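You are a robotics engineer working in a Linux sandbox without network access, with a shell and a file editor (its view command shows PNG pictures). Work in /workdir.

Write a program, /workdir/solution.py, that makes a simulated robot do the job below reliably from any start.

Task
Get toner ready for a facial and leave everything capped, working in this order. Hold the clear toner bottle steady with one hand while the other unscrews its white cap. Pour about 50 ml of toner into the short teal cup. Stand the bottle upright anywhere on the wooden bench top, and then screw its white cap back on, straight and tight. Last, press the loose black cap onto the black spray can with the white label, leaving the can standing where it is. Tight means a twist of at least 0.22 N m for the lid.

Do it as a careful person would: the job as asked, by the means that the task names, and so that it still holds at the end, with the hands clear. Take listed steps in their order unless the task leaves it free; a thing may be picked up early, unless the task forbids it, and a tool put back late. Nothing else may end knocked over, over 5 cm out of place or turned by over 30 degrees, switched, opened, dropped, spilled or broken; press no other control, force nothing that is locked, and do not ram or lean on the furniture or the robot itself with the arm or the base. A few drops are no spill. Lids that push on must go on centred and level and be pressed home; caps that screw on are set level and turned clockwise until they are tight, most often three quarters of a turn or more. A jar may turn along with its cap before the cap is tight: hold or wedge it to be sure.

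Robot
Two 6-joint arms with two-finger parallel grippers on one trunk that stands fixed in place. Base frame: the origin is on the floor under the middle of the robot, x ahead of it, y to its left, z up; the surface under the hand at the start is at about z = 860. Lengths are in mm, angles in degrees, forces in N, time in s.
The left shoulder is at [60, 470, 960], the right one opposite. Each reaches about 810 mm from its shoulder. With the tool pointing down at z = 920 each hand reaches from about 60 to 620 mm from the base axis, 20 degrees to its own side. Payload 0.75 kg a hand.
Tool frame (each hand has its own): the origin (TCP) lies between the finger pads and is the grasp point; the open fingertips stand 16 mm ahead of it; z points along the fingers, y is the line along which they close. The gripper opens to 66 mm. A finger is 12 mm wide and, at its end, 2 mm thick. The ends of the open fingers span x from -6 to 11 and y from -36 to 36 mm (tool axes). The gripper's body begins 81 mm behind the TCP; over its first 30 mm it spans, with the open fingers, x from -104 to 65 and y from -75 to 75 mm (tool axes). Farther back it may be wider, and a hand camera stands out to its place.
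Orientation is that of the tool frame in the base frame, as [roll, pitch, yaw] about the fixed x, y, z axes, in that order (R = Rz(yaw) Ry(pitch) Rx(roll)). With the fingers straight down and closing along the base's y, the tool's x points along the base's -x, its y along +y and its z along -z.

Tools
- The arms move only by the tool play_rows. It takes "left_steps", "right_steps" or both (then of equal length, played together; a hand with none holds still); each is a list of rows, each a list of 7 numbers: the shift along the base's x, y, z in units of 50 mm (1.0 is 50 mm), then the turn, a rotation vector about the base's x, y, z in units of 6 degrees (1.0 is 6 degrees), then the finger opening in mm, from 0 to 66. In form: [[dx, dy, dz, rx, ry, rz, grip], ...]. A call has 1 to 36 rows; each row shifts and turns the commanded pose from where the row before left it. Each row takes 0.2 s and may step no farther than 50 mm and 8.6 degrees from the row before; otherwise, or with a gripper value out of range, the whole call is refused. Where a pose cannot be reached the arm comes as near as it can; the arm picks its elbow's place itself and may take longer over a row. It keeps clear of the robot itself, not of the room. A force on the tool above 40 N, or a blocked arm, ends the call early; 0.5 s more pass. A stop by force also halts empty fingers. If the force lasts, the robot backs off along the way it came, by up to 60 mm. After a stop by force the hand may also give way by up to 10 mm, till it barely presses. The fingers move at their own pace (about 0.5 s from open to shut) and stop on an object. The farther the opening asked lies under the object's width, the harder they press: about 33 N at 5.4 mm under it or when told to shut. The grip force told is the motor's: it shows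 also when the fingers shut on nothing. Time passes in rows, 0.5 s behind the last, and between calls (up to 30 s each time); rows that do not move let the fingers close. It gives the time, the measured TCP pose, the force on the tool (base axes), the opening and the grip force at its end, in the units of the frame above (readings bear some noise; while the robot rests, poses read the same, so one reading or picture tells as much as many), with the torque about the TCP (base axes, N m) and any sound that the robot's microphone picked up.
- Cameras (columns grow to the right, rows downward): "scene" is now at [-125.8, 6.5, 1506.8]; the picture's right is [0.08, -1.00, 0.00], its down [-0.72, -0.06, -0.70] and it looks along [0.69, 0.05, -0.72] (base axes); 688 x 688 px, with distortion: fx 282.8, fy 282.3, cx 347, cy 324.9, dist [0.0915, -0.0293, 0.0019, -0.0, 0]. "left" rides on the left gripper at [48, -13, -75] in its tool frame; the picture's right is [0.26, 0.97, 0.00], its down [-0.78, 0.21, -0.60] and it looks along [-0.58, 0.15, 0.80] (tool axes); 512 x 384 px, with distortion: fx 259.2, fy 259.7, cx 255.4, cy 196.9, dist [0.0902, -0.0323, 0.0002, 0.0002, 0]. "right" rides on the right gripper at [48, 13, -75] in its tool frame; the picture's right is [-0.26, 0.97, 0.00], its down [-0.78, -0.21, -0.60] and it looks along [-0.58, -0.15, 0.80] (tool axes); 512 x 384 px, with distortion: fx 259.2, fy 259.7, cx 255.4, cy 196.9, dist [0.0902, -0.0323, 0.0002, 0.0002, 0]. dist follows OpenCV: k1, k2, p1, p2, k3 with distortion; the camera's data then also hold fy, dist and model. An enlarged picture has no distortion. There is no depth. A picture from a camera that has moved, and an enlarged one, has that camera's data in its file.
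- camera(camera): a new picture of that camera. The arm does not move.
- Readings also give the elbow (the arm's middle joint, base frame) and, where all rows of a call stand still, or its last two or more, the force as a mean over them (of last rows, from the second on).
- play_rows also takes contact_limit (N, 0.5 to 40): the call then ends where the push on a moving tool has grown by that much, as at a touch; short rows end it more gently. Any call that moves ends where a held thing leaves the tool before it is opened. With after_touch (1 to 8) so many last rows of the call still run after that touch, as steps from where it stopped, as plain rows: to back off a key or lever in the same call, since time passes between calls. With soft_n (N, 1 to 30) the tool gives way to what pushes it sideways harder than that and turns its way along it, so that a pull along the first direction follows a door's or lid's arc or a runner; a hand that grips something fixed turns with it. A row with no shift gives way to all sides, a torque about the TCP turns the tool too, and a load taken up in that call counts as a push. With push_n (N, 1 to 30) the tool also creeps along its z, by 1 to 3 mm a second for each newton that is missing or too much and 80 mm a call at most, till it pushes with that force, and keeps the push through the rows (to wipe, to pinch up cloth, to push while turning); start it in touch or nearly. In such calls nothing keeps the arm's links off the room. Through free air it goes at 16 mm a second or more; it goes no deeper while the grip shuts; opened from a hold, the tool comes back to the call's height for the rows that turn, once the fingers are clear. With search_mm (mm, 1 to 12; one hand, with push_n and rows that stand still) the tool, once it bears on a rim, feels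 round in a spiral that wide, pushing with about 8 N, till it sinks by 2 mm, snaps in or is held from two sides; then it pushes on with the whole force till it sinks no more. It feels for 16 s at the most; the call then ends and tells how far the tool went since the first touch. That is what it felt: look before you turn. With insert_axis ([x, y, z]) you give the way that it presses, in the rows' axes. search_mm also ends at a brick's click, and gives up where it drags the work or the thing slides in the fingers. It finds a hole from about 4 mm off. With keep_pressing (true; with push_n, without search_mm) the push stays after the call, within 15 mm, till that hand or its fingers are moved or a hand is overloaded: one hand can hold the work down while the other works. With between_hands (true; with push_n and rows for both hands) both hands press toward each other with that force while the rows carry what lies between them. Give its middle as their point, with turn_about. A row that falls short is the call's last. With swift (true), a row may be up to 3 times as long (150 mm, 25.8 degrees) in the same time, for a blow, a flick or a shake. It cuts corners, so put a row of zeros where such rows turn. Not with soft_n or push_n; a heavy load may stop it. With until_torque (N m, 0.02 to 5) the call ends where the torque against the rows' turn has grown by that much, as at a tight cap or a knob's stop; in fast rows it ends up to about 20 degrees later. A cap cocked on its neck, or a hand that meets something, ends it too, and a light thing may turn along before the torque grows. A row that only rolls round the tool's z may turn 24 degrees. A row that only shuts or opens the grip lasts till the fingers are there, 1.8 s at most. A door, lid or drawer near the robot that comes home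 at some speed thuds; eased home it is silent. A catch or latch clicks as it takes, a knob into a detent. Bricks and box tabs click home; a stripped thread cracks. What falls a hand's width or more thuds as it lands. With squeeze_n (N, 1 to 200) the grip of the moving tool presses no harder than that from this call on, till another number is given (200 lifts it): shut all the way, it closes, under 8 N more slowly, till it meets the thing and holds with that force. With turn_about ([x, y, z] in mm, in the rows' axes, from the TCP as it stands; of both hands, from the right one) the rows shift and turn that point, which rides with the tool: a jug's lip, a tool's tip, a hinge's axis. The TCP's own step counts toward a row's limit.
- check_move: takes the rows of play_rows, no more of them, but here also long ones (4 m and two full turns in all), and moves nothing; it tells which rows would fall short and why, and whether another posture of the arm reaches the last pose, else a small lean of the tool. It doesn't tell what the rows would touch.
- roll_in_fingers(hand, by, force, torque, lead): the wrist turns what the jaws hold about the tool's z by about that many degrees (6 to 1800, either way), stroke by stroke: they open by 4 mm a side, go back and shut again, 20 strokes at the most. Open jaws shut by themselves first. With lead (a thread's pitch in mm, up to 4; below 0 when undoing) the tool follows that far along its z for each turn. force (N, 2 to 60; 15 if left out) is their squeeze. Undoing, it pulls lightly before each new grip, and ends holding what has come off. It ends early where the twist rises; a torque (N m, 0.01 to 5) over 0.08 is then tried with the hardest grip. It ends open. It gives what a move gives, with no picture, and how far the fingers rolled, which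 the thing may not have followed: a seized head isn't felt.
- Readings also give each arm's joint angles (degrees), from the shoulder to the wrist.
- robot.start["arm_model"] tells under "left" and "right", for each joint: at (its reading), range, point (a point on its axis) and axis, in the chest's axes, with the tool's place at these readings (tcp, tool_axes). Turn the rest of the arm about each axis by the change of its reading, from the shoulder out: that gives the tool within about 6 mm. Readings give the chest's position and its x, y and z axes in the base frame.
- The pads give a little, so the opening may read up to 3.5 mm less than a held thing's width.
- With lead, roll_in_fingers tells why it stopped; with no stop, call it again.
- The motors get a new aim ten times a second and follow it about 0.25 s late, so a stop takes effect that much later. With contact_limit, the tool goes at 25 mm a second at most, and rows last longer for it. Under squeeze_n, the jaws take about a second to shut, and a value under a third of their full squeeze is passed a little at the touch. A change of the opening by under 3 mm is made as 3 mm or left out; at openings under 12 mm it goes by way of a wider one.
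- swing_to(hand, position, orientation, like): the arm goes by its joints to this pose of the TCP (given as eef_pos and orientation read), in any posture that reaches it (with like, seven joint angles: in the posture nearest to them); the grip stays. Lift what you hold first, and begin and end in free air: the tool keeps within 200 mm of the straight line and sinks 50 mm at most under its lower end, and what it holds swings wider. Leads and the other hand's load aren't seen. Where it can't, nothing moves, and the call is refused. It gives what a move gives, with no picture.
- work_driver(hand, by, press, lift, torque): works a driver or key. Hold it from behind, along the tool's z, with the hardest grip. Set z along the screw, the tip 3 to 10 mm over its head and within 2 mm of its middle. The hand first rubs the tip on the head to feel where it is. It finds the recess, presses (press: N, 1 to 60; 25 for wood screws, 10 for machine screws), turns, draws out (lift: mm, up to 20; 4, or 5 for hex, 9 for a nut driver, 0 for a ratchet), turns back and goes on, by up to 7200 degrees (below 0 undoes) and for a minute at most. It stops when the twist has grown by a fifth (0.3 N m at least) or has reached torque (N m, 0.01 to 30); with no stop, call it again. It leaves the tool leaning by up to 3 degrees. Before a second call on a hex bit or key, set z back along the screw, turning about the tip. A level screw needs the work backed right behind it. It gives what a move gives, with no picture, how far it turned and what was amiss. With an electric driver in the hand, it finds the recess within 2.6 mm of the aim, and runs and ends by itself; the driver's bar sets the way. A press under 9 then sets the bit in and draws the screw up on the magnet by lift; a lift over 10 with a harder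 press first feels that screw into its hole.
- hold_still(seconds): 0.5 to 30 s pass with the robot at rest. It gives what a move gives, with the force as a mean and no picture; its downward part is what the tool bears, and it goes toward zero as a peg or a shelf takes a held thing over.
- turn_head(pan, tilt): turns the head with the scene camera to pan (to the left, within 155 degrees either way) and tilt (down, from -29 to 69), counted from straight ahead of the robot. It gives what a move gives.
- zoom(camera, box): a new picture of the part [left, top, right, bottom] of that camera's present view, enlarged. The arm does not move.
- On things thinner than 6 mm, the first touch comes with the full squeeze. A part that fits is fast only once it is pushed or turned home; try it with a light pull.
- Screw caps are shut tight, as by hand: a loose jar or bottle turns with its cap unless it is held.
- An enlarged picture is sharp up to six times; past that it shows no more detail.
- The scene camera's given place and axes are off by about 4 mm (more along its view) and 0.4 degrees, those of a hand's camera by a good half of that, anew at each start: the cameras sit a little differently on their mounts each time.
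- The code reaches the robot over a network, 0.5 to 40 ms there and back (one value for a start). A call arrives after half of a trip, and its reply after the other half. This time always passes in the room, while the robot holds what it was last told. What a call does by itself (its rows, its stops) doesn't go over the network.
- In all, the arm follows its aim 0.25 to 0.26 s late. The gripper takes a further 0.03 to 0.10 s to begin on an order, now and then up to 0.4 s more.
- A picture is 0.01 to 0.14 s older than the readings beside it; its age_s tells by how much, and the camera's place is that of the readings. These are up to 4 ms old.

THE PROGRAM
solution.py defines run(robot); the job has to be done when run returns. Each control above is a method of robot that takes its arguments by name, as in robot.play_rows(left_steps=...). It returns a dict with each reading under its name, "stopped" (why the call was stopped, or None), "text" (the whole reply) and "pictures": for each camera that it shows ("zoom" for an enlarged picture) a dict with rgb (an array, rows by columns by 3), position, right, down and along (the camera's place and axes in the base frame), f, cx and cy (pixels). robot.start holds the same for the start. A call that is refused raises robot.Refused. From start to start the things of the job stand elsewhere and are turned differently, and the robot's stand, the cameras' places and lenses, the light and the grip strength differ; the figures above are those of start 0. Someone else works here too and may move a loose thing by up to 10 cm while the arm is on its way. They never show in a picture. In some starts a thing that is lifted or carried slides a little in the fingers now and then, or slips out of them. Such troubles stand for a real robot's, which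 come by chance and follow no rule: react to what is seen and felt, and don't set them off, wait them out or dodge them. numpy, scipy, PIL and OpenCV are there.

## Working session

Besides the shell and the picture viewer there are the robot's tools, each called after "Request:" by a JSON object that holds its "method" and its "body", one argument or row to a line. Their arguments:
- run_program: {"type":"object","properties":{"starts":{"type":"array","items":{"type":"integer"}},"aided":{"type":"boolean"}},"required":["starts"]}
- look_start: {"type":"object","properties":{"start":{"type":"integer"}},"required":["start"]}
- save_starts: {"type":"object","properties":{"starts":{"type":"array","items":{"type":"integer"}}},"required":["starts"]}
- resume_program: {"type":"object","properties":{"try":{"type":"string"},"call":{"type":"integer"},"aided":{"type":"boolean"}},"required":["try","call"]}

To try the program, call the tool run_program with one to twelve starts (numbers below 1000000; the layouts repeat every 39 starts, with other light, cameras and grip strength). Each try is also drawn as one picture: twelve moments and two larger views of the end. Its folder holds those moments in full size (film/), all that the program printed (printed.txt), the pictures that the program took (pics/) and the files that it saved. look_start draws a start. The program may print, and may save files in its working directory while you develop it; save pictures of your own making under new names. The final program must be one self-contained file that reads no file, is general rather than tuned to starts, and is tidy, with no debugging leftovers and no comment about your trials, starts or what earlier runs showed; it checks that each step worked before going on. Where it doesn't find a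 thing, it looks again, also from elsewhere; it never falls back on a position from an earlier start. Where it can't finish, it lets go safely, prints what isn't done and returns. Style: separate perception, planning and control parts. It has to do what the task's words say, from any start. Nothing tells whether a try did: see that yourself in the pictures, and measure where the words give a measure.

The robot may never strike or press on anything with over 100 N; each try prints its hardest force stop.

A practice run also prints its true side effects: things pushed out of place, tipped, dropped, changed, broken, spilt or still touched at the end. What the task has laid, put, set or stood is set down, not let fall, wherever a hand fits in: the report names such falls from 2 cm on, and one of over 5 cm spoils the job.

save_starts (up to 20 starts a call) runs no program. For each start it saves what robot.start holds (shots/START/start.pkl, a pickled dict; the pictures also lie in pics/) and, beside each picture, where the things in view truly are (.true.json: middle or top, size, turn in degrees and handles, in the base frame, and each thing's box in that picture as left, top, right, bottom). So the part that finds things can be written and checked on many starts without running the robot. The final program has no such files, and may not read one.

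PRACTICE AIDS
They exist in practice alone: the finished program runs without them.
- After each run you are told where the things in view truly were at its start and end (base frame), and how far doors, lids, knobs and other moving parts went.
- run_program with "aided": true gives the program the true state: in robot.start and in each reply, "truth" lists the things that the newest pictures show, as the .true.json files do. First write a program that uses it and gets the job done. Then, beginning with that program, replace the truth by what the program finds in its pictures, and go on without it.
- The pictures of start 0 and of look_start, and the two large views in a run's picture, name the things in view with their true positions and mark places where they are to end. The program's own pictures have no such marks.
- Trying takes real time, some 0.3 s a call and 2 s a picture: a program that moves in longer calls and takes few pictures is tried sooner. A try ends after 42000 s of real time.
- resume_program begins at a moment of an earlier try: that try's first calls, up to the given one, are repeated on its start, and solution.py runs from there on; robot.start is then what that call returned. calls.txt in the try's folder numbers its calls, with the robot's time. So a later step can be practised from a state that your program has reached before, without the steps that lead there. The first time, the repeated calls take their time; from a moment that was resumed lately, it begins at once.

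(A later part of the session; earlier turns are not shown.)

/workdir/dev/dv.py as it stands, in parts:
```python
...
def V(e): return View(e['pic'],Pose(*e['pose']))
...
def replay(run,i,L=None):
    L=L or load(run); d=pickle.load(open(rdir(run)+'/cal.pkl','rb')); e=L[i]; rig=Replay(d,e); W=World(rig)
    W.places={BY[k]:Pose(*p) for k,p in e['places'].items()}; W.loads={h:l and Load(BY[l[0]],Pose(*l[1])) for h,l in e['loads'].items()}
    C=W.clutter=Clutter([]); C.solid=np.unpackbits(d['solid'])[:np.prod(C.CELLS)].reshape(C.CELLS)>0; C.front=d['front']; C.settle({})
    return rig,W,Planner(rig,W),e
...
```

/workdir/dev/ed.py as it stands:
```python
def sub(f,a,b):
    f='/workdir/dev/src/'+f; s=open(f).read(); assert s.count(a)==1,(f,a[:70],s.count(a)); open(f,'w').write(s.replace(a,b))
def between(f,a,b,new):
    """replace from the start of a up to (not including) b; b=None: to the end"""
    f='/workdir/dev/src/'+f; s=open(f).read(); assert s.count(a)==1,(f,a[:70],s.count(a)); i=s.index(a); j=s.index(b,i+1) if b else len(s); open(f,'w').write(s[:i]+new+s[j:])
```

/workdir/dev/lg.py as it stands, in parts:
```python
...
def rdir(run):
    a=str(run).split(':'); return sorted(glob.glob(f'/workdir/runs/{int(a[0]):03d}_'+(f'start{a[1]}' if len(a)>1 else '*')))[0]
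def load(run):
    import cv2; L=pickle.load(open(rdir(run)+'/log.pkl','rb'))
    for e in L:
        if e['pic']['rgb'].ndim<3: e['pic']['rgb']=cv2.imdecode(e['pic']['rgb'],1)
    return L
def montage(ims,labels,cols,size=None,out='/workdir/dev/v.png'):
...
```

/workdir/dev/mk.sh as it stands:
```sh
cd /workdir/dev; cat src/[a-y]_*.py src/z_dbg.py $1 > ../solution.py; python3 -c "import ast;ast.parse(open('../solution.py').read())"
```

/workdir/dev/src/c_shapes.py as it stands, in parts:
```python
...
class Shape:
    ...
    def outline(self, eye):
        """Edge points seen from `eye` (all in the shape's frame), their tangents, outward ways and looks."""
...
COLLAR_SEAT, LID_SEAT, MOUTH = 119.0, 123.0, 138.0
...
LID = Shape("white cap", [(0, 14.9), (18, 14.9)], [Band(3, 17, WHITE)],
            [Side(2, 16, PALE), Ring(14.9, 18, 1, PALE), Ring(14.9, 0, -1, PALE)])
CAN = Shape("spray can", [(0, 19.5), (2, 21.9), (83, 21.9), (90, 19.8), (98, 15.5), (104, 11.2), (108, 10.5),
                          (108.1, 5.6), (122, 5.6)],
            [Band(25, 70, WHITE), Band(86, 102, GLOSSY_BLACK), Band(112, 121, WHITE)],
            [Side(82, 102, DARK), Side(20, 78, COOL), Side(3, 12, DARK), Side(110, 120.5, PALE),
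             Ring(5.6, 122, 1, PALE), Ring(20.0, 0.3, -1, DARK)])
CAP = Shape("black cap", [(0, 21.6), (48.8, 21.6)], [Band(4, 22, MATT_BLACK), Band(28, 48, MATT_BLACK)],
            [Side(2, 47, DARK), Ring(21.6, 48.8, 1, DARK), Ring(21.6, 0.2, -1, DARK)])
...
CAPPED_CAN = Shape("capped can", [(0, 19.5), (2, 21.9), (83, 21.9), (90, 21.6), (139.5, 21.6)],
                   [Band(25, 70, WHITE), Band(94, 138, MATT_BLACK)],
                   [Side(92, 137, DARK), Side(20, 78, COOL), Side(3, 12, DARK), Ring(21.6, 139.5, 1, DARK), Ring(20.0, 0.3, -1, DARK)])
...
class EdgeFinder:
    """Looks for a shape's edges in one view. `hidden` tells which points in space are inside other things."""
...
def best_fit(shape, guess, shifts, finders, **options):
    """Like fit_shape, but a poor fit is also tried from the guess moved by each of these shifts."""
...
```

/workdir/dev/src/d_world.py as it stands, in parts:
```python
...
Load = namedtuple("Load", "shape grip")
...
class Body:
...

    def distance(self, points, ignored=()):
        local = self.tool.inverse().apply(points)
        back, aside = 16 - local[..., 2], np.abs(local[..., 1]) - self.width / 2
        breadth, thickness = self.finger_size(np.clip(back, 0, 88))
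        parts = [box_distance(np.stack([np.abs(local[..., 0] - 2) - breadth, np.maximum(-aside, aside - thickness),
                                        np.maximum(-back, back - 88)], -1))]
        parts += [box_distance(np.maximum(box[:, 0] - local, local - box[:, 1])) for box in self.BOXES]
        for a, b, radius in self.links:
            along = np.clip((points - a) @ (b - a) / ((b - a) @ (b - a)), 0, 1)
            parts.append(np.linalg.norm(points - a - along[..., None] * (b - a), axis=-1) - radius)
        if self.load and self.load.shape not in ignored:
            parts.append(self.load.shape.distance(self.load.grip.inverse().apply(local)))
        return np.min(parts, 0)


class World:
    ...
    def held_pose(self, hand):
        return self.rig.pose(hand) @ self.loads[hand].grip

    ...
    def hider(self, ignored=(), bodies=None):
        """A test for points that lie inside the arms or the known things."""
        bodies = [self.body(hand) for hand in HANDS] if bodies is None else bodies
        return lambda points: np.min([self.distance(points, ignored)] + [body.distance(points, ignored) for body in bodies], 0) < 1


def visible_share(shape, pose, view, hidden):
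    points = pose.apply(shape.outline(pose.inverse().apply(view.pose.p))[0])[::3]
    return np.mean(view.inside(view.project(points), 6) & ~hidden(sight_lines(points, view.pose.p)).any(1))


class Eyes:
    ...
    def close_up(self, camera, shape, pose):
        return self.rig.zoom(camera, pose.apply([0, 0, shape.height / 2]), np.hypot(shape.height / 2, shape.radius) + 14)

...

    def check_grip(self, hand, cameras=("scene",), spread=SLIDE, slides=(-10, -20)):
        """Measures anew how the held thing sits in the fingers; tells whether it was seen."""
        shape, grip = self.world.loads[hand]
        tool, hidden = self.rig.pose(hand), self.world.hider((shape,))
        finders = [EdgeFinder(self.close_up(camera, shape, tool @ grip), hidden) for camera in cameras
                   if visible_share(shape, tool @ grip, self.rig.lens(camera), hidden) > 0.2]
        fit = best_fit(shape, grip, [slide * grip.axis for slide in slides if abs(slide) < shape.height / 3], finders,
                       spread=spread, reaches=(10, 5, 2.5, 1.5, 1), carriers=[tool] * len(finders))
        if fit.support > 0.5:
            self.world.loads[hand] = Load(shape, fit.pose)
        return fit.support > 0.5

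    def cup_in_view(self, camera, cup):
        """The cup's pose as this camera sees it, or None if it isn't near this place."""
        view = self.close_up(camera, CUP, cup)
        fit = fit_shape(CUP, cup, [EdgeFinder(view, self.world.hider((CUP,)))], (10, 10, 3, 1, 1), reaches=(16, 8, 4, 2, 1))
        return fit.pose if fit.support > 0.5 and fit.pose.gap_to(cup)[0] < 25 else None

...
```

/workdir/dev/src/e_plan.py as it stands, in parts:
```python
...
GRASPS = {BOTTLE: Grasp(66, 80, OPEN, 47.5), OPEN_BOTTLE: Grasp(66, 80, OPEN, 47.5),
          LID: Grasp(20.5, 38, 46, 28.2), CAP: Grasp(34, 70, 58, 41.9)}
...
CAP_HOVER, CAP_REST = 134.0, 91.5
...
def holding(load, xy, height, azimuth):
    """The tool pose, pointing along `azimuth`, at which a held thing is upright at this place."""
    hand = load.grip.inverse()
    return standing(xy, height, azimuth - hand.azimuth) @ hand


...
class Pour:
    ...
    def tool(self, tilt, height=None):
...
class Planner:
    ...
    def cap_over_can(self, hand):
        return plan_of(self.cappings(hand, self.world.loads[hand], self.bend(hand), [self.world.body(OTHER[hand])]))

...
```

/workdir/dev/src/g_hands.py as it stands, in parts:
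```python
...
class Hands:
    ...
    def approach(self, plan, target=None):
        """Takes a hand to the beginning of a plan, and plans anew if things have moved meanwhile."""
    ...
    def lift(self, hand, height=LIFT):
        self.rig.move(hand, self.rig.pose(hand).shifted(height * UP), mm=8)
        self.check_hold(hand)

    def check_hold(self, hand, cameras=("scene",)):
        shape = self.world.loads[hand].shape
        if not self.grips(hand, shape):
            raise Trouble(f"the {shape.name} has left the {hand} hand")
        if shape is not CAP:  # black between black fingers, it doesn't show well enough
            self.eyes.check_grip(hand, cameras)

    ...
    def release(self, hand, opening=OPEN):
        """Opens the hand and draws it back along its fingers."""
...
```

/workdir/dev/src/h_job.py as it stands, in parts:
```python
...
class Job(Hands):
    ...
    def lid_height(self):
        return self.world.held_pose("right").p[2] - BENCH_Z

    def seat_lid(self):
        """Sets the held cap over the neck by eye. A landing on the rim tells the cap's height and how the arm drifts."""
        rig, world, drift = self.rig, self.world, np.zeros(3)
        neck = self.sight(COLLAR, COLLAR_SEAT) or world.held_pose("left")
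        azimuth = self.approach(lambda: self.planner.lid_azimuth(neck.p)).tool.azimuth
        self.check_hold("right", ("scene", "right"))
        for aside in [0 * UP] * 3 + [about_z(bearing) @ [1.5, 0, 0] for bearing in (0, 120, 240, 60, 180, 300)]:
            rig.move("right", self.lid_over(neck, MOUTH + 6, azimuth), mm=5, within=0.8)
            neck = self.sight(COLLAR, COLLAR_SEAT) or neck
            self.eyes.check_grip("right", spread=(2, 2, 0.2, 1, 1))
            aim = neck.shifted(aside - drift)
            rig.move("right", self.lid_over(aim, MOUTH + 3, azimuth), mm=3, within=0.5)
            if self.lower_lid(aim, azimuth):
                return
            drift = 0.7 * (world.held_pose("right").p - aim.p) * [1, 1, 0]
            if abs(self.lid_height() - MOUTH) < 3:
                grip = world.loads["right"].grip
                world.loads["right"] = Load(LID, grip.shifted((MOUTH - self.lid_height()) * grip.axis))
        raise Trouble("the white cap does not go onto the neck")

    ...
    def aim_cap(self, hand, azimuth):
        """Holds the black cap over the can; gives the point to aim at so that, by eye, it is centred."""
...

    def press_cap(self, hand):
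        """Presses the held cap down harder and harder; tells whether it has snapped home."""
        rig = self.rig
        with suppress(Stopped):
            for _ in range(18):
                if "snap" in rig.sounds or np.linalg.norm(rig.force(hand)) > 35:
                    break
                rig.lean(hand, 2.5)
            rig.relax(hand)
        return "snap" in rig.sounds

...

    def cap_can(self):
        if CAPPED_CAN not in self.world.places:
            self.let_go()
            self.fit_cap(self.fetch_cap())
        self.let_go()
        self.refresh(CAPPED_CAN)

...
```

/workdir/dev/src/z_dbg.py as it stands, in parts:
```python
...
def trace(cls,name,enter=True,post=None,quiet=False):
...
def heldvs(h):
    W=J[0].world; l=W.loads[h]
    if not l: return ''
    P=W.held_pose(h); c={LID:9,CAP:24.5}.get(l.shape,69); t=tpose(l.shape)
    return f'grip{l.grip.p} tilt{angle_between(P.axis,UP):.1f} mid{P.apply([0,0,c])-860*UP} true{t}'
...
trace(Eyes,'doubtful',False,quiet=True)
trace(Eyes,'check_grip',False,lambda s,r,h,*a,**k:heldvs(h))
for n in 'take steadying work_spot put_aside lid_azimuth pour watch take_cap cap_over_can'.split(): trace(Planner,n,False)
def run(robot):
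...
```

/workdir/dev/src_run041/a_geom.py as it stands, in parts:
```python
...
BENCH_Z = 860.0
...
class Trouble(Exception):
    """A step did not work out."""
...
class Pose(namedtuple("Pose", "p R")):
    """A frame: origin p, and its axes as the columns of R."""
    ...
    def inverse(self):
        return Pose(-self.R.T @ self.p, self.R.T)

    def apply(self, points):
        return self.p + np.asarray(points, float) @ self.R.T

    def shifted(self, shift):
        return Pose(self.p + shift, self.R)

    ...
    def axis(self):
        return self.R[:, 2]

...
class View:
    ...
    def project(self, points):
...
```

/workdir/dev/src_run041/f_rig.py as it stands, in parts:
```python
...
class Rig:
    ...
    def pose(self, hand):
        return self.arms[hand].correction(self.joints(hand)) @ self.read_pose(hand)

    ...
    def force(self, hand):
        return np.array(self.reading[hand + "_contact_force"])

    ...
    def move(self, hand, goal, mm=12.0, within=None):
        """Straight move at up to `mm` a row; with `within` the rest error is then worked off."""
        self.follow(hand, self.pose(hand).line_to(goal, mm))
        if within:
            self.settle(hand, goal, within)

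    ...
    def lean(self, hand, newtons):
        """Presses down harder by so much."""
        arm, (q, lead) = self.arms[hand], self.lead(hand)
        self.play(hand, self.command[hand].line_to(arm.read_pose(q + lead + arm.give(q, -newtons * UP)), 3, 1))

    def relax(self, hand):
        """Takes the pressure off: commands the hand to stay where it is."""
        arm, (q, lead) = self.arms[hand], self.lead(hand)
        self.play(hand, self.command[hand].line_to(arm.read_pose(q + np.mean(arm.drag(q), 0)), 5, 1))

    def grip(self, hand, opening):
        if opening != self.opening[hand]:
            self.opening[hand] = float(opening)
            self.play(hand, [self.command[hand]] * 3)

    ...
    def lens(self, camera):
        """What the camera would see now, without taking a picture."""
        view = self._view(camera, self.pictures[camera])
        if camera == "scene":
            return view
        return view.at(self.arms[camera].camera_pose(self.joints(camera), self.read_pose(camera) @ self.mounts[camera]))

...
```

```bash
cd /workdir/dev; cat sm.py; ls /workdir | head -30; ls /workdir/runs 2>/dev/null | tail -15; cat lv.py
```

```text
"""short summary of a batch: python3 sm.py RUN"""
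import sys,glob,re,numpy as np
for d in sorted(glob.glob(f'/workdir/runs/{int(sys.argv[1]):03d}_*'),key=lambda d:int(d.split('start')[1])):
    T=re.sub(r'.*None ..stops so far[^,]*, [^,]*N.\]\n','',open(d+'/dbg.txt').read()); Ls=[l.strip() for l in T.split('\n')]
    m=[(float(x[0]),float(x[1])) for x in re.findall(r'measure\(.*-> ([\d.]+) t[\d.]+ tilt([\d.]+)',T)]
    tw=re.findall(r'twist\(right\) -> (\S+)',T); lh=re.findall(r'lid_height\(\) -> (\d+)',T)
    on=[t for v,t in m if v>0]; tr={x['name']:x for x in [eval(l) for l in Ls if l.startswith("{'name")]}
    def rel(a,b):
        try: return '%s%s t%s'%((np.array(tr[a]['centre'])-tr[b]['centre'])[:2].astype(int).tolist(),tr[a]['foot_top_z'][0]-860,tr[a]['tilt'])
        except KeyError: return '?'
    print(d.split('start')[1],'ml',m and m[-1][0],'tilt',on and (round(on[0]),round(max(on))),'seat',*lh,'tw',*tw[-3:],'strokes',len(re.findall('lid_comes_off',T)),'finds',len(re.findall(r'\] find\(',T)),'snap',T.count('snap'),'lid',rel('lid','toner bottle'),'cap',rel('deodorant can cap','deodorant can'),[l for l in Ls if l.startswith('end')][0].split('[')[0])
    prev=None
    for l in Ls:
        if l.startswith('EXC'):
            k=l.split(' ',2)[2]
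            if k!=prev and 'Stopped' not in k: print('      ',l[:140])
            prev=k
        elif l.startswith('!') and 'snap' not in l: print('      ',re.sub(r'stopped in |;.*|.the readings.*','',l)[:110])
        elif not l.startswith('EXC'): prev=None
dev
pics
runs
shots
solution.py
start0
041_start21
041_start22
041_start23
042_start14
042_start19
042_start21
042_start22
042_start23
042_start24
042_start25
042_start26
042_start27
042_start28
042_start29
042_start30
"""python3 lv.py RUN:START FROMCALL TOCALL [regex to drop] -> compact trace"""
import sys,re
from lg import rdir
n=0; out=[]; drop=re.compile(sys.argv[4] if len(sys.argv)>4 else '^$')
for l in open(rdir(sys.argv[1])+'/dbg.txt'):
    l=l.strip(); m=re.match(r'\[(\d+) L',l) or re.match(r'! (\d+)',l)
    if m: n=int(m[1])
    if not int(sys.argv[2])<=n<=int(sys.argv[3]) or re.search(r"None \['stops so far[^,]*, [^,]*N'\]$",l) or drop.search(l): continue
    l=re.sub(r'look\(([^,]*),.*?\) ->',r'look(\1) ->',l); l=re.sub(r'pour az.*?\]\)','..)',l); l=re.sub(r' +',' ',l).replace('[ ','[').replace('. ',' ')
    m=re.search(r'(twist|measure)\(.*-> (\S+) \S+ (\S+)',l)
    if m: out[-1]+=f' {m[2]}@{m[3]}'
    elif l.startswith('level'): out[-1]+=' c'+l.split()[-1]
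    else: out.append(l[:150])
print('\n'.join(out[:70]))
```

```bash
cd /workdir/dev; sed -n 76,185p src/e_plan.py
```

```text
    TILTS = (0, 18, 35, 50, 65, 80, 95, 110)
    SHORT = (86, 52, 8, 8, 8, 8, 8, 8)  # how far the lip is short of the cup's middle at each tilt
    hand = "left"

    def __init__(self, load, cup, azimuth, side, extra):
        self.cup, self.azimuth, self.side, self.extra = cup, azimuth, side, extra
        self.path, self.lookout = None, None  # the left arm's joints at each tilt, and those of the watching right arm
        self.fit_to(load)

    @property
    def joints(self):
        return self.path[0]

    def fit_to(self, load):
        """Sets the lip's height at each tilt so that hand and bottle, held like this, clear cup and bench."""
        self.load, self.heights = load, []
        skin = np.r_[Body.SKIN, Body.tips(GRASPS[BOTTLE].width, load)]
        for tilt in self.TILTS:
            lowest = self.tool(tilt, 92).apply(skin)
            rise = max(0, BENCH_Z + (22 if tilt == 0 else 16) - lowest[:, 2].min())
            while rise < 120 and CUP.distance(lowest + rise * UP - self.cup.p).min() < 12:
                rise += 4
            self.heights.append(92 + rise + self.extra)

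    def tool(self, tilt, height=None):
        height = np.interp(tilt, self.TILTS, self.heights) if height is None else height
        along = about_z(self.azimuth)[:, 0]
        forward = self.side * np.cross(along, UP)
        lip = self.cup.p - np.interp(tilt, self.TILTS, self.SHORT) * forward + height * UP
        upright = holding(self.load, lip - 11 * forward, height - MOUTH, self.azimuth)
        return upright.turned(turn(self.side * tilt * along), lip)


class Planner:
    def __init__(self, rig, world):
        self.rig, self.world, self.arms = rig, world, rig.arms

    # ---- checks

    def radial(self, hand, point):
        return heading(point[:2] - self.arms[hand].shoulder[:2])

    def reach(self, hand, point):
        return np.linalg.norm(point[:2] - self.arms[hand].shoulder[:2])

    def clearance(self, bodies, ignored=(), others=(), aloft=False):
        """The least gap between an arm in these states and the bench, things, clutter and other arms."""
        middles, radii = (np.concatenate(part) for part in zip(*[body.balls() for body in bodies]))
        ends = np.concatenate([body.tool.apply(Body.tips(body.width, body.load)) for body in bodies])
        floor = (middles[:, 2] - radii).min() + 8 if not aloft else min((middles[:, 2] - radii).min(), ends[:, 2].min()) + 5
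        points, radii = np.r_[middles, ends], np.r_[radii, np.zeros(len(ends))]
        gaps = [self.world.distance(points, ignored), self.world.clutter.distance(points) + 6]
        gaps += [other.distance(points) for other in others]
        return min(floor - BENCH_Z, (np.min(gaps, 0) - radii).min())

    def path(self, hand, poses, bend=0):
        """Joints along straight moves through these poses, with the wrist well bent (to one side, if given)."""
        arm, paths = self.arms[hand], []
        line = [pose for a, b in zip(poses, poses[1:]) for pose in a.line_to(b, 30, 10)]
        for first in arm.postures(poses[0]):
            rest = arm.trace(line, first, jump=25) if first[4] * bend >= 0 else None
            if rest is not None and all(abs(q[4]) > 11 and q[2] > LEAST_ELBOW and np.abs(q).max() < 168 for q in [first, *rest]):
                paths.append([first, *rest])
        return min(paths, key=lambda path: abs(path[0][3]) + abs(path[0][5]), default=None)

    def assess(self, hand, poses, width, load=None, bend=0, ignored=(), others=()):
        """Clearance, strain and joints of straight moves through these poses; None if they can't be made."""
        path = self.path(hand, poses, bend)
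        if path is None:
            return None
        bodies = [Body(self.arms[hand], q, width, load) for q in path]
        return self.clearance(bodies, ignored, others), max(map(strain, path)), path

    def bend(self, hand):
        return np.sign(self.rig.joints(hand)[4])

    # ---- ways through free air

    def raised(self, hand, q, level):
        """Joints in the same posture with the TCP at least `level` above the bench."""
        arm = self.arms[hand]
        pose = arm.true_pose(q)
        rise = BENCH_Z + level - pose.p[2]
        if rise <= 0:
            return q
        higher = arm.solve(pose.shifted(rise * UP), q)
        if higher is not None and higher[4] * np.sign(q[4]) > 14 and higher[2] > LEAST_ELBOW + 7 and np.abs(higher - q).max() < 50:
            return higher
        return q - np.degrees(rise / max(self.reach(hand, pose.p), 300)) * np.eye(6)[1]

    def gap(self, hand, *way):
        """The least clearance of a hand that goes through free air by these joint readings."""
        path = [way[0]] + [q for a, b in zip(way, way[1:]) for q in joint_line(a, b, 3)]
        bodies = [Body(self.arms[hand], q, self.rig.width(hand), self.world.loads[hand]) for q in path]
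        if any(body.load and angle_between((body.tool @ body.load.grip).axis, UP) > 40 for body in bodies):
            return -np.inf
        return self.clearance(bodies, (), [self.world.body(OTHER[hand])], aloft=True)

    def carry(self, hand, start, via, goal, wish):
        """The risk and the joints of a way by a point, with the held thing upright and only as high as needed."""
        arm, axis = self.arms[hand], self.world.loads[hand].grip.axis
        first, last = arm.true_pose(start).p, arm.true_pose(goal).p
        corners = np.array([first, [via[0], via[1], (first[2] + last[2]) / 2], last])
        marks = np.r_[0, np.cumsum(np.linalg.norm(np.diff(corners, axis=0), axis=1) + 1e-3)]
        poses, needs, q = [], [], start
        for share in np.linspace(0, 1, 2 + int(marks[-1] / 28 + np.abs(goal - start).max() / 25)):
            point = np.array([np.interp(share * marks[-1], marks, column) for column in corners.T])
            like = arm.true_pose(start + share * (goal - start))
            axes = about_z(self.radial(hand, point) - self.radial(hand, like.p)) @ like.R
            poses.append(Pose(point, turn_between(axes @ axis, UP) @ axes))
```

```bash
cd /workdir/dev; grep -n "fit_cap" ../runs/042_start23/dbg.txt | head; python3 lv.py 42:23 480 560 | cut -c1-170 | head -60
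```

```text
363:  [504 L214 t458] fit_cap(right)
370:  EXC fit_cap Trouble('the black cap does not snap onto the can')
[480 L206 t432] release(left,66.00)
[484 L206 t440] fetch_cap()
L208 look(spray can) -> [477.9 -16.9 0 ] true[479 -16 61.]
L210 look(black cap) -> [378.7 -150.9 -0 ] true[380 -150 24.]
L210 take_cap() -> right q[29 -0 121 47 39 -77.] [378.7 -150.9 34 ] az75
[488 L210 t440] take(black cap,.)
L212 look(black cap) -> [378.8 -150.9 -0 ] true[380 -150 24.]
L212 take_cap() -> right q[29 -0 121 47 39 -77.] [378.8 -150.9 34 ] az75
L214 look(black cap) -> [378.7 -150.9 -0 ] true[380 -150 24.]
L214 close(right,black cap) -> None right [378.6 -151.9 35.4] F[5.9 4.1 -0.5] w42.7 ff33.5
[503 L214 t457] lift(right)
[504 L214 t458] fit_cap(right)
L216 look(spray can) -> [477.8 -17 0 ] true[479 -16 61.]
L216 cap_over_can(right) -> right q[46 27 63 3 51 -2.] [477.1 -17.7 126.9] az47
L218 look(spray can) -> [477.8 -16.9 0 ] true[479 -16 61.]
L219 look_at_part(black cap's rim,[477.9 -16.2 135.8],(black cap),.) -> None true[479 -15 151.]
! 519 play_rows None ['heard: snap']
[524 L219 t477] lift(right,42.50)
EXC fit_cap Trouble('the black cap does not snap onto the can')
EXC cap_can Trouble('the black cap does not snap onto the can')
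[525 L219 t479] let_go()
[525 L219 t479] set_down(right,.)
L220 doubtful(.) -> (spray can)
L221 look(spray can) -> [499.8 -17.7 0 ] true[480 -15 98.]
L221 put_aside(right) -> right q[32 35 71 4 36 -2.] [588.1 -120.5 35.4] az34
L222 doubtful(.) -> (spray can)
L223 look(spray can) -> None true[574 -91 64.]
[532 L223 t484] find(spray can)
L224 search(spray can,(.),([499.8 -17.7 860 ])) -> None
L225 look(spray can) -> None true[692 -393 64.]
L233 search(spray can,.,.) -> [682.7 -390.5 0 ]
L234 look(spray can) -> [682.8 -390.6 0 ] true[691 -393 64.]
L234 put_aside(right) -> right q[32 30 80 4 32 -2.] [568.1 -140.5 35.4] az33
[550 L235 t505] release(right,58)
L238 look(black cap) -> None true[568 -142 22.]
[555 L238 t509] find(black cap)
L239 search(black cap,(.),([570.1 -140.5 860 ])) -> None
L240 look(black cap) -> None true[568 -142 22.]
L248 search(black cap,.,.) -> None
```

```bash
cd /workdir/dev; cat lg.py dv.py t53.py | cut -c1-220; python3 - <<'E'
import glob,pickle
for f in sorted(glob.glob('/workdir/runs/*/log.pkl')):
    try: L=pickle.load(open(f,'rb'))
    except Exception as e: continue
    k=[i for i,e in enumerate(L) if isinstance(e,dict) and e.get('loads') and any(l and l[0]=='black cap' and e['cam'].startswith(h) for h,l in e['loads'].items())]
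    if k: print(f.split('/')[3],k[:8])
E
```

```text
import sys,pickle,glob
from PIL import Image, ImageDraw
def rdir(run):
    a=str(run).split(':'); return sorted(glob.glob(f'/workdir/runs/{int(a[0]):03d}_'+(f'start{a[1]}' if len(a)>1 else '*')))[0]
def load(run):
    import cv2; L=pickle.load(open(rdir(run)+'/log.pkl','rb'))
    for e in L:
        if e['pic']['rgb'].ndim<3: e['pic']['rgb']=cv2.imdecode(e['pic']['rgb'],1)
    return L
def montage(ims,labels,cols,size=None,out='/workdir/dev/v.png'):
    ims=[Image.fromarray(i).convert('RGB') for i in ims]
    if size: ims=[im.resize((size,int(im.height*size/im.width)),Image.LANCZOS) for im in ims]
    w=max(i.width for i in ims); rows=[ims[k:k+cols] for k in range(0,len(ims),cols)]
    W=Image.new('RGB',(w*min(cols,len(ims)),sum(max(i.height for i in r) for r in rows))); y=0;k=0
    for r in rows:
        for j,im in enumerate(r):
            ImageDraw.Draw(im).text((3,3),str(labels[k]),fill=(255,0,0)); W.paste(im,(j*w,y)); k+=1
        y+=max(i.height for i in r)
    W.save(out)
if __name__=='__main__':
    L=load(sys.argv[1])
    if len(sys.argv)==2:
        print(' '.join(f"{i}:{e['cam']}:{e['tag']}" for i,e in enumerate(L)))
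    else:
        idx=[int(x) for x in sys.argv[4:]]
        montage([L[i]['pic']['rgb'] for i in idx],[f"{i} {L[i]['tag']}" for i in idx],int(sys.argv[2]),int(sys.argv[3]) or None)
import glob
exec(''.join(open(f).read() for f in sorted(glob.glob('/workdir/dev/src/[a-e]_*.py'))))
from lg import *
np.set_printoptions(suppress=True,linewidth=200,precision=2)
def V(e): return View(e['pic'],Pose(*e['pose']))
def rect(v,base,axis=UP,half=45,lo=-15,hi=165,s=4):
    """picture resampled on the plane through the axis that faces the camera"""
    side=unit(np.cross(base-v.pose.p,axis)); b,a=np.meshgrid(np.arange(hi,lo,-1/s),np.arange(-half,half,1/s),indexing='ij')
    im,ok=v.sample(base+a[...,None]*side+b[...,None]*axis); im[~ok]=0
    n=np.cross(side,axis)
    def to(P):
        d=P-v.pose.p; t=((base-v.pose.p)@n)/(d@n); H=v.pose.p+d*t[...,None]-base
        return np.stack([(H@side+half)*s,(hi-H@axis)*s],-1)
    return im,to
def rings(im,to,pose,prof,col=(255,0,0),step=6):
    a=np.radians(np.arange(0,360,step))
    for r,z in prof:
        for u,w in to(pose.apply(np.c_[r*np.cos(a),r*np.sin(a),0*a+z])):
            if 0<=u<im.shape[1]-1 and 0<=w<im.shape[0]-1: im[int(round(w)),int(round(u))]=col
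def overlay(v,shape,pose,hidden=None,crop=True,size=420,im=None):
    r=EdgeFinder(v,hidden).search(shape,pose,1.5); src=v.rgb
    if r is None: return cv2.resize(src,(size,size))
    uv=v.project(pose.apply(r[0])); c=(uv.min(0)+uv.max(0))/2; h=np.ptp(uv,axis=0).max()*.6; s=size/2/h
    M=np.array([[s,0,size/2-s*c[0]],[0,s,size/2-s*c[1]]]); im=cv2.warpAffine(src,M,(size,size),flags=cv2.INTER_CUBIC)
    for p,f,w in zip(uv,r[2],r[3]):
        if w>.3: cv2.circle(im,tuple(np.round(M@[*f,1]).astype(int).tolist()),1,(0,255,0),-1)
        cv2.circle(im,tuple(np.round(M@[*p,1]).astype(int).tolist()),1,(255,0,0),-1)
    return im
exec(open('/workdir/dev/src/f_rig.py').read())
BY={s.name:s for s in (BOTTLE,OPEN_BOTTLE,LID,CUP,CAN,CAP,CAPPED_CAN)}
class Replay(Rig):
    """rig frozen at log entry e"""
    def __init__(s,d,e):
        st=d['start']; Rig.__init__(s,type('R',(),{'start':st})); s.e=e; s.calibration.scene_error=d['scene']
        for h in HANDS: s.arms[h].error=d['err'][h]
    def joints(s,h): return s.e['q'][h] if hasattr(s,'e') else Rig.joints(s,h)
    def read_pose(s,h): return s.arms[h].correction(s.joints(h)).inverse()@Pose(*s.e['tool'][h]) if hasattr(s,'e') else Rig.read_pose(s,h)
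    def width(s,h): return s.e['w'][h]
def replay(run,i,L=None):
    L=L or load(run); d=pickle.load(open(rdir(run)+'/cal.pkl','rb')); e=L[i]; rig=Replay(d,e); W=World(rig)
    W.places={BY[k]:Pose(*p) for k,p in e['places'].items()}; W.loads={h:l and Load(BY[l[0]],Pose(*l[1])) for h,l in e['loads'].items()}
    C=W.clutter=Clutter([]); C.solid=np.unpackbits(d['solid'])[:np.prod(C.CELLS)].reshape(C.CELLS)>0; C.front=d['front']; C.settle({})
    return rig,W,Planner(rig,W),e
def clutter_pic(W):
    H=(W.clutter.solid*np.arange(1,21)).max(2)[::-1,::-1]; return cv2.resize(cv2.applyColorMap((H*12).astype(np.uint8),cv2.COLORMAP_TURBO)[...,::-1],None,fx=5,fy=5,interpolation=0)
from dv import *
import sys,re
# rim look with old and new reaches
for d in sorted(glob.glob('/workdir/runs/041_*')+glob.glob('/workdir/runs/034_*')+glob.glob('/workdir/runs/033_*')):
    run=d.split('/')[-1].replace('_start',':'); L=pickle.load(open(d+'/log.pkl','rb'))
    for i,e in enumerate(L):
        if e['tag'].endswith('fit_cap/look_at_part'):
            e['pic']['rgb']=cv2.imdecode(e['pic']['rgb'],1); rig,W,pl,e=replay(run,i,L); v=V(e); h='right' if W.loads['right'] else 'left'; held=W.held_pose(h); hid=W.hider((CAP_RIM,CAP))
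            tr={t['name']:np.array(t['centre']) for t in e['truth'] if 'centre' in t}
            t=(tr['deodorant can cap']-tr['deodorant can']+W.places[CAN].p-held.p)[:2] if 'deodorant can cap' in tr and 'deodorant can' in tr else None
            o=''
            for R in ((8,4,2,1),(3.5,2,1)):
                f=fit_shape(CAP_RIM,held,[EdgeFinder(v,hid)],(3,3,.3,.3,.3),reaches=R); o+=' %s s%.2f sh%.2f |'%((f.pose.p-held.p)[:2].round(1),f.support,f.share)
            print(run,h,'true',None if t is None else t.round(1),o)
029_start0 [153]
030_start1 [181]
030_start10 [153]
030_start11 [170]
030_start2 [235, 242, 249, 298, 305, 312]
030_start3 [191]
030_start5 [192]
030_start6 [159, 165, 183, 189, 195, 213]
030_start7 [168, 175, 182]
030_start8 [156]
032_start12 [42]
032_start14 [44]
032_start15 [42]
032_start17 [43]
032_start18 [43]
032_start2 [43]
032_start4 [43]
032_start6 [41]
032_start7 [42]
032_start9 [44]
```

```bash
cd /workdir/dev; cat > t54.py <<'E'
from dv import *
ims=[];lab=[]
for run,i in [('29:0',153),('30:1',181),('30:10',153),('30:11',170),('30:3',191),('30:5',192),('30:7',168),('30:8',156),('32:12',42),('32:14',44),('32:15',42),('32:17',43)]:
    L=pickle.load(open(rdir(run)+'/log.pkl','rb')); e=L[i]
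    if e['pic']['rgb'].ndim<3: e['pic']['rgb']=cv2.imdecode(e['pic']['rgb'],1)
    v=V(e); h=e['cam'].split('_')[0]; P=Pose(*e['tool'][h])@Pose(*e['loads'][h][1])
    im=v.rgb.copy(); pts=P.apply(CAP.outline(P.inverse().apply(v.pose.p))[0])
    for u,w in v.project(pts): cv2.circle(im,(int(u),int(w)),1,(255,0,0),-1)
    ims.append(im); lab.append(f'{run} {h} pitch{np.degrees(np.arcsin(-Pose(*e["tool"][h]).axis[2])):.0f}')
montage(ims,lab,4,380)
E
python3 t54.py
```

```text
(no output)
```

View /workdir/dev/v.png

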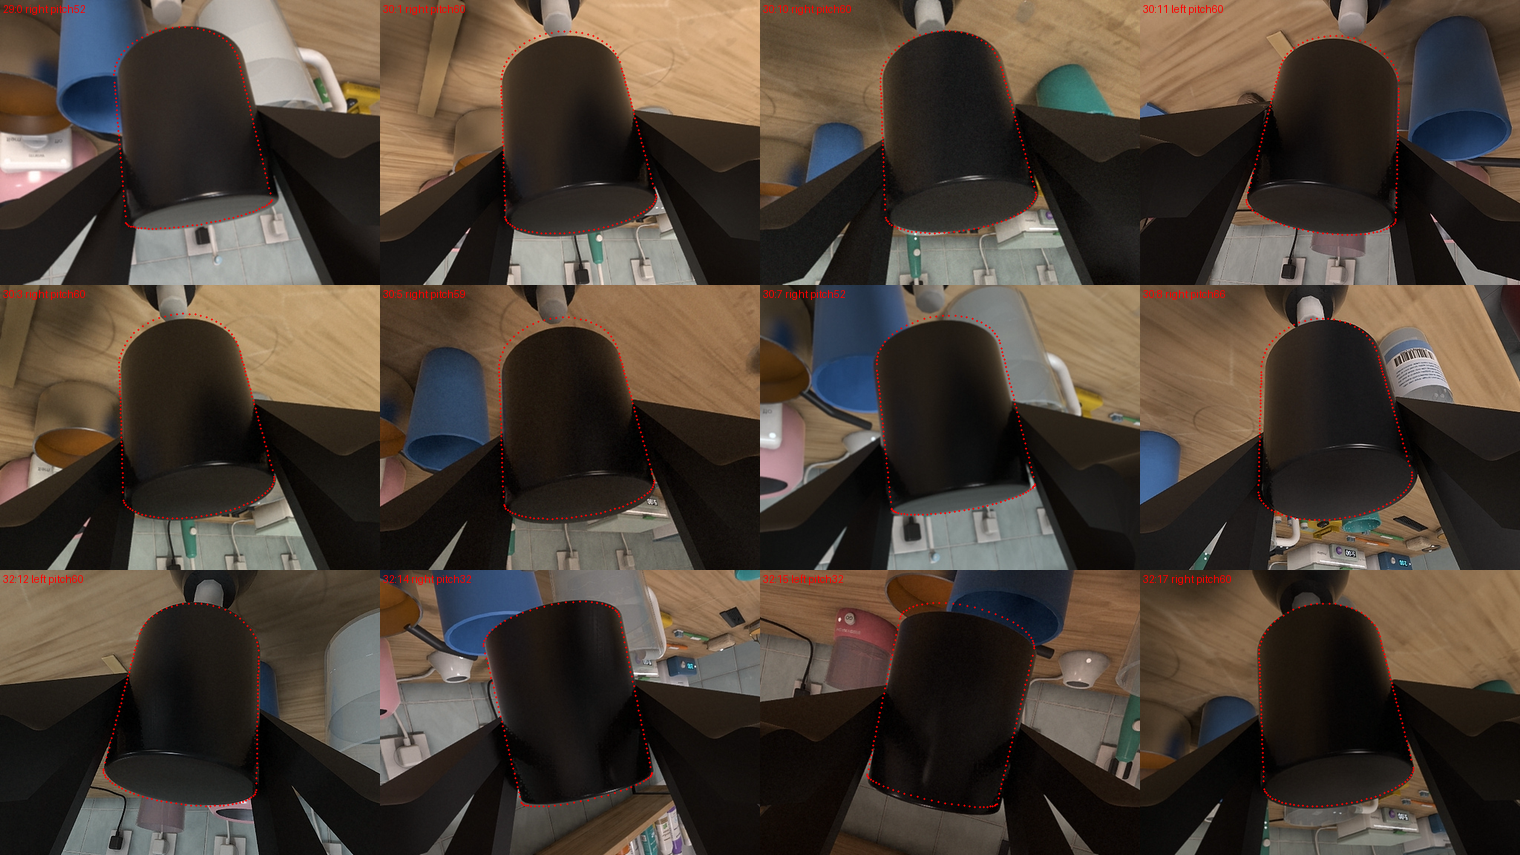

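```bash
cd /workdir/dev; cat > t55.py <<'E'
from dv import *
for run,i in [('29:0',153),('30:1',181),('30:10',153),('30:11',170),('30:2',235),('30:3',191),('30:5',192),('30:6',159),('30:7',168),('30:8',156),('32:12',42),('32:14',44),('32:15',42),('32:17',43),('32:18',43),('32:2',43),('32:4',43),('32:6',41),('32:7',42),('32:9',44)]:
    L=pickle.load(open(rdir(run)+'/log.pkl','rb')); e=L[i]
    if e['pic']['rgb'].ndim<3: e['pic']['rgb']=cv2.imdecode(e['pic']['rgb'],1)
    v=V(e); h=e['cam'].split('_')[0]; tool=Pose(*e['tool'][h]); grip=Pose(*e['loads'][h][1])
    rig,W,pl,e=replay(run,i,L); hid=W.hider((CAP,))
    tr={t['name']:np.array(t['centre']) for t in e['truth'] or [] if 'centre' in t}
    o=''
    for off in (0,4,9,15):
        g=grip.shifted(off*grip.axis)
        f=best_fit(CAP,g,[s*g.axis for s in (-8,-16)],[EdgeFinder(v,hid)],spread=(1,1,6,1,1),reaches=(10,5,2.5,1.5,1),carriers=[tool])
        o+=' %5.1f s%.2f |'%((f.pose.p-grip.p)@grip.axis,f.support)
    t=tr.get('deodorant can cap'); print(run,h,o,'true-est z',None if t is None else round(t[2]-24.4-(tool@grip).p[2],1), (grip.inverse()@f.pose).p.round(1))
E
python3 t55.py
```

```text
29:0 right    0.5 s0.76 |   0.5 s0.76 |   0.5 s0.76 |   0.5 s0.76 | true-est z 0.7 [-0.3  1.5  0.5]
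30:1 right    0.6 s0.88 |   0.7 s0.89 |   0.7 s0.89 |   0.7 s0.89 | true-est z 0.8 [ 0.7 -0.1  0.7]
30:10 right   -0.3 s0.89 |  -0.3 s0.89 |  -0.2 s0.89 |  -0.2 s0.89 | true-est z -0.8 [ 0.2  0.7 -0.2]
30:11 left   -0.7 s0.87 |  -0.7 s0.87 |  -0.7 s0.87 |  -0.7 s0.87 | true-est z 0.2 [ 1.4  0.  -0.7]
30:2 right    3.9 s0.90 |   3.9 s0.90 |   4.0 s0.90 |   4.0 s0.90 | true-est z 3.2 [ 1.3 -0.1  4. ]
30:3 right    0.3 s0.77 |   0.3 s0.77 |   0.4 s0.77 |   0.4 s0.78 | true-est z 0.6 [1.2 0.1 0.4]
30:5 right    1.3 s0.91 |   1.3 s0.91 |   1.3 s0.91 |   1.3 s0.91 | true-est z 0.8 [ 1.9 -0.1  1.3]
30:6 right    1.4 s0.91 |   1.5 s0.91 |   1.5 s0.91 |   1.5 s0.91 | true-est z 0.3 [-0.5  0.8  1.5]
30:7 right   -0.3 s0.84 |  -0.3 s0.85 |  -0.3 s0.85 |  -0.3 s0.85 | true-est z 0.3 [ 1.1 -1.2 -0.3]
30:8 right    0.2 s0.86 |   0.2 s0.85 |   0.2 s0.86 |   0.2 s0.86 | true-est z -0.2 [0.6 1.1 0.2]
32:12 left   -0.6 s0.76 |  -0.6 s0.76 |  -0.6 s0.76 |  -0.6 s0.76 | true-est z -0.5 [-0.1  0.1 -0.6]
32:14 right   -0.6 s1.00 |  -0.6 s1.00 |  -0.6 s1.00 |  -0.6 s1.00 | true-est z 0.8 [ 0.6  0.5 -0.6]
32:15 left    1.9 s0.95 |   1.9 s0.95 |   1.9 s0.95 |   1.9 s0.95 | true-est z 1.3 [-0.1  0.7  1.9]
32:17 right    0.9 s0.86 |   0.9 s0.86 |   0.9 s0.86 |   0.9 s0.86 | true-est z 1.3 [-0.8 -0.3  0.9]
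32:18 right    0.6 s0.85 |   0.6 s0.85 |   0.7 s0.86 |   0.7 s0.86 | true-est z 0.4 [1.3 0.3 0.7]
32:2 right   -1.4 s0.95 |  -1.4 s0.92 |  -1.4 s0.92 |  -1.4 s0.92 | true-est z -1.4 [ 0.5  1.3 -1.4]
32:4 right   -0.0 s0.84 |  -0.0 s0.84 |  -0.0 s0.82 |  -0.0 s0.82 | true-est z -0.0 [-0.1 -0.6 -0. ]
32:6 left   -0.1 s0.88 |  -0.1 s0.89 |  -0.0 s0.89 |  -0.0 s0.89 | true-est z -0.0 [ 0.5 -0.  -0. ]
32:7 right   -4.8 s0.57 |  -4.8 s0.57 |  -2.4 s0.92 |  -4.9 s0.57 | true-est z -1.2 [ 0.3 -3.1 -4.9]
32:9 right    1.6 s0.82 |   1.6 s0.82 |   1.6 s0.82 |   1.6 s0.82 | true-est z 1.5 [-0.  -1.3  1.6]
```

```bash
cd /workdir/dev; cp -r src src_run042; python3 - <<'E'
from ed import *
sub('d_world.py','''    def distance(self, points, ignored=()):
        """How far points are from the known things on the bench."""''','''    def slide(self, hand, distance):
        """Notes that the held thing sits so much higher in the fingers than was thought."""
        shape, grip = self.loads[hand]
        self.loads[hand] = Load(shape, grip.shifted(distance * grip.axis))

    def distance(self, points, ignored=()):
        """How far points are from the known things on the bench."""''')
between('d_world.py','    def check_grip(self','    def cup_in_view','''    def fit_grip(self, hand, cameras, spread, slides):
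        """How the held thing sits in the fingers, by those of the cameras that show it."""
        shape, grip = self.world.loads[hand]
        tool, hidden = self.rig.pose(hand), self.world.hider((shape,))
        finders = [EdgeFinder(self.close_up(camera, shape, tool @ grip), hidden) for camera in cameras
                   if visible_share(shape, tool @ grip, self.rig.lens(camera), hidden) > 0.2]
        return best_fit(shape, grip, [slide * grip.axis for slide in slides if abs(slide) < shape.height / 3], finders,
                        spread=spread, reaches=(10, 5, 2.5, 1.5, 1), carriers=[tool] * len(finders))

    def check_grip(self, hand, cameras=("scene",), spread=SLIDE):
        fit = self.fit_grip(hand, cameras, spread, (-10, -20))
        if fit.support > 0.5:
            self.world.loads[hand] = self.world.loads[hand]._replace(grip=fit.pose)

    def check_slide(self, hand):
        """Measures only how far the held thing has slid along its axis, by the hand's own camera."""
        grip, fit = self.world.loads[hand].grip, self.fit_grip(hand, (hand,), (1, 1, 6, 1, 1), (-8, -16))
        if fit.support > 0.68:
            self.world.slide(hand, (fit.pose.p - grip.p) @ grip.axis)

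''')
sub('g_hands.py','''        if shape is not CAP:  # black between black fingers, it doesn't show well enough
            self.eyes.check_grip(hand, cameras)''','''        if shape is CAP:  # black between black fingers, it doesn't show well enough for more
            self.eyes.check_slide(hand)
        else:
            self.eyes.check_grip(hand, cameras)''')
sub('h_job.py','''                grip = world.loads["right"].grip
                world.loads["right"] = Load(LID, grip.shifted((MOUTH - self.lid_height()) * grip.axis))
''','''                world.slide("right", MOUTH - self.lid_height())
''')
between('h_job.py','    def press_cap(self','    def cap_can(self','''    def press_cap(self, hand, aim, azimuth):
        """Lowers the held cap onto the can and presses harder and harder; tells whether it has snapped home."""
        rig, world = self.rig, self.world
        with suppress(Stopped):
            rig.move(hand, holding(world.loads[hand], aim, CAP_REST + 4, azimuth), mm=4, within=0.6)
            rig.move(hand, holding(world.loads[hand], aim, CAP_REST, azimuth), mm=2)
            for _ in range(18):
                astride = world.held_pose(hand).p[2] > BENCH_Z + CAP_REST + 12
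                if "snap" in rig.sounds or astride or np.linalg.norm(rig.force(hand)) > 35:
                    break
                rig.lean(hand, 2.5)
            rig.relax(hand)
        return "snap" in rig.sounds

    def fit_cap(self, hand):
        """Sets the black cap on the can and presses it home, a little to one side if it doesn't catch."""
        rig, world = self.rig, self.world
        azimuth = self.approach(lambda: self.planner.cap_over_can(hand), CAN).tool.azimuth
        aim, rig.sounds = self.aim_cap(hand, azimuth), ""
        for aside in ((0, 0), (2.5, 0), (-2.5, 0), (1.2, 2.2), (1.2, -2.2), (-1.2, 2.2), (-1.2, -2.2), (5, 0)):
            if self.press_cap(hand, aim[:2] + aside, azimuth):
                world.places[CAPPED_CAN] = world.places.pop(CAN)
                return self.release(hand, GRASPS[CAP].opening)
            self.lift(hand, 4)
        self.lift(hand, CAP_HOVER - CAP_REST)
        raise Trouble("the black cap does not snap onto the can")

''')
sub('z_dbg.py',"trace(Eyes,'check_grip',False,lambda s,r,h,*a,**k:heldvs(h))","trace(Eyes,'check_grip',False,lambda s,r,h,*a,**k:heldvs(h))\ntrace(Eyes,'check_slide',False,lambda s,r,h,*a,**k:heldvs(h))")
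E
grep -n "check_grip" src/*.py | cut -c1-150; grep -n "aim_pour\|run_toner" ../runs/042_start24/dbg.txt; grep -E "measure|level" ../runs/042_start24/dbg.txt | paste - - | sed 's/  */ /g' | tail -45 | cut -c1-120; grep -E "pour\(\)|watch|cup_in" ../runs/042_start24/dbg.txt | cut -c1-220
```

```text
src/d_world.py:168:    def check_grip(self, hand, cameras=("scene",), spread=SLIDE):
src/g_hands.py:174:            self.eyes.check_grip(hand, cameras)
src/h_job.py:190:            self.eyes.check_grip("right", spread=(2, 2, 0.2, 1, 1))
src/z_dbg.py:75:trace(Eyes,'check_grip',False,lambda s,r,h,*a,**k:heldvs(h))
50:  [159 L58 t202] aim_pour()
64:  [176 L69 t227] run_toner(pour az26 side1 h[160, 151, 167, 143, 126, 98, 92, 92] q[ 21.  23. 116.  66. -58. -36.],58)
259:  [371 L167 t318] run_toner(pour az26 side1 h[160, 151, 167, 143, 126, 98, 92, 92] q[ 21.  23. 116.  66. -58. -36.],80.90)
336:  [449 L206 t360] run_toner(pour az26 side1 h[160, 151, 167, 142, 129, 98, 92, 92] q[ 21.  23. 116.  66. -58. -36.],85.88)
 level 22.5 contrast 0.14	 L162 measure() -> 0.00 t304.5 tilt85.4 
 level 23.5 contrast 0.51	 L163 measure() -> 46.49 t305.4 tilt85.9 
 level 23.1 contrast 0.26	 L164 measure() -> 0.00 t310.6 tilt0.3 
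 level 23.1 contrast 0.24	 L165 measure() -> 0.00 t310.6 tilt0.3 
 level 21.8 contrast 0.06	 L168 measure() -> 0.00 t317.7 tilt80.5 
 level 21.4 contrast 0.05	 L169 measure() -> 0.00 t318.5 tilt81.0 
 level 21.2 contrast 0.20	 L170 measure() -> 0.00 t319.3 tilt81.0 
 level 24.1 contrast 0.06	 L171 measure() -> 0.00 t320.4 tilt81.5 
 level 29.7 contrast 0.06	 L172 measure() -> 0.00 t321.2 tilt81.8 
 level 28.9 contrast 0.06	 L173 measure() -> 0.00 t322.1 tilt82.4 
 level 21.7 contrast 0.15	 L174 measure() -> 0.00 t322.9 tilt82.4 
 level 24.0 contrast 0.16	 L175 measure() -> 0.00 t323.7 tilt82.9 
 level 23.9 contrast 0.13	 L176 measure() -> 0.00 t324.6 tilt82.9 
 level 23.1 contrast 0.06	 L177 measure() -> 0.00 t325.4 tilt83.5 
 level 21.2 contrast 0.06	 L178 measure() -> 0.00 t326.2 tilt83.8 
 level 21.5 contrast 0.08	 L179 measure() -> 0.00 t327.1 tilt84.1 
 level 32.3 contrast 0.07	 L180 measure() -> 0.00 t327.9 tilt84.5 
 level 21.2 contrast 0.11	 L181 measure() -> 0.00 t328.8 tilt84.9 
 level 21.5 contrast 0.12	 L182 measure() -> 0.00 t329.7 tilt84.9 
 level 21.5 contrast 0.09	 L183 measure() -> 0.00 t330.6 tilt85.3 
 level 21.4 contrast 0.12	 L184 measure() -> 0.00 t331.4 tilt85.3 
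 level 21.4 contrast 0.14	 L185 measure() -> 0.00 t332.2 tilt85.9 
 level 22.1 contrast 0.13	 L186 measure() -> 0.00 t333.3 tilt85.9 
 level 21.8 contrast 0.30	 L187 measure() -> 0.00 t334.1 tilt86.2 
 level 26.2 contrast 0.19	 L188 measure() -> 0.00 t334.9 tilt86.5 
 level 21.4 contrast 0.12	 L189 measure() -> 0.00 t335.7 tilt86.8 
 level 21.3 contrast 0.12	 L190 measure() -> 0.00 t336.6 tilt87.0 
 level 21.2 contrast 0.16	 L191 measure() -> 0.00 t337.4 tilt87.6 
 level 21.3 contrast 0.15	 L192 measure() -> 0.00 t338.2 tilt87.8 
 level 21.2 contrast 0.16	 L193 measure() -> 0.00 t339.1 tilt88.0 
 level 21.2 contrast 0.07	 L194 measure() -> 0.00 t339.9 tilt88.6 
 level 24.4 contrast 0.11	 L195 measure() -> 0.00 t340.7 tilt89.1 
 level 21.2 contrast 0.25	 L196 measure() -> 0.00 t341.6 tilt89.0 
 level 21.2 contrast 0.12	 L197 measure() -> 0.00 t342.4 tilt89.1 
 level 24.5 contrast 0.10	 L198 measure() -> 0.00 t343.2 tilt89.8 
 level 21.2 contrast 0.25	 L199 measure() -> 0.00 t344.1 tilt89.8 
 level 21.2 contrast 0.18	 L200 measure() -> 0.00 t344.9 tilt90.4 
 level 21.2 contrast 0.29	 L201 measure() -> 0.00 t345.7 tilt90.7 
 level 21.2 contrast 0.44	 L202 measure() -> 40.54 t346.6 tilt90.8 
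 level 21.2 contrast 0.23	 L203 measure() -> 0.00 t347.4 tilt90.9 
 level 21.3 contrast 0.51	 L204 measure() -> 40.79 t352.5 tilt0.6 
 level 21.3 contrast 0.48	 L207 measure() -> 40.79 t359.7 tilt85.7 
 level 21.3 contrast 0.49	 L208 measure() -> 40.79 t360.5 tilt86.1 
 level 27.7 contrast 0.36	 L209 measure() -> 0.00 t361.4 tilt86.2 
 level 27.6 contrast 0.46	 L210 measure() -> 57.32 t366.5 tilt0.4 
 [157 L57 t201] pour()
  [159 L58 t202] aim_pour()
    L60 watch(pour az16 side1 h[160, 151, 167, 144, 127, 99, 92, 92] q[ 15.  22. 118.  48. -50. -27.]) -> [24.5 26.  53.3 98.1 59.3 71.1]  
    L60 watch(pour az26 side1 h[160, 151, 167, 144, 127, 99, 92, 92] q[ 21.  23. 116.  66. -58. -36.]) -> [24.5 26.  53.3 98.1 59.3 71.1]  
   L60 pour() -> pour az26 side1 h[160, 151, 167, 144, 127, 99, 92, 92] q[ 21.  23. 116.  66. -58. -36.]  
   L65 cup_in_view(right,[622.7 332.2  -0. ]) -> [622.2 330.9   0.2]  
```

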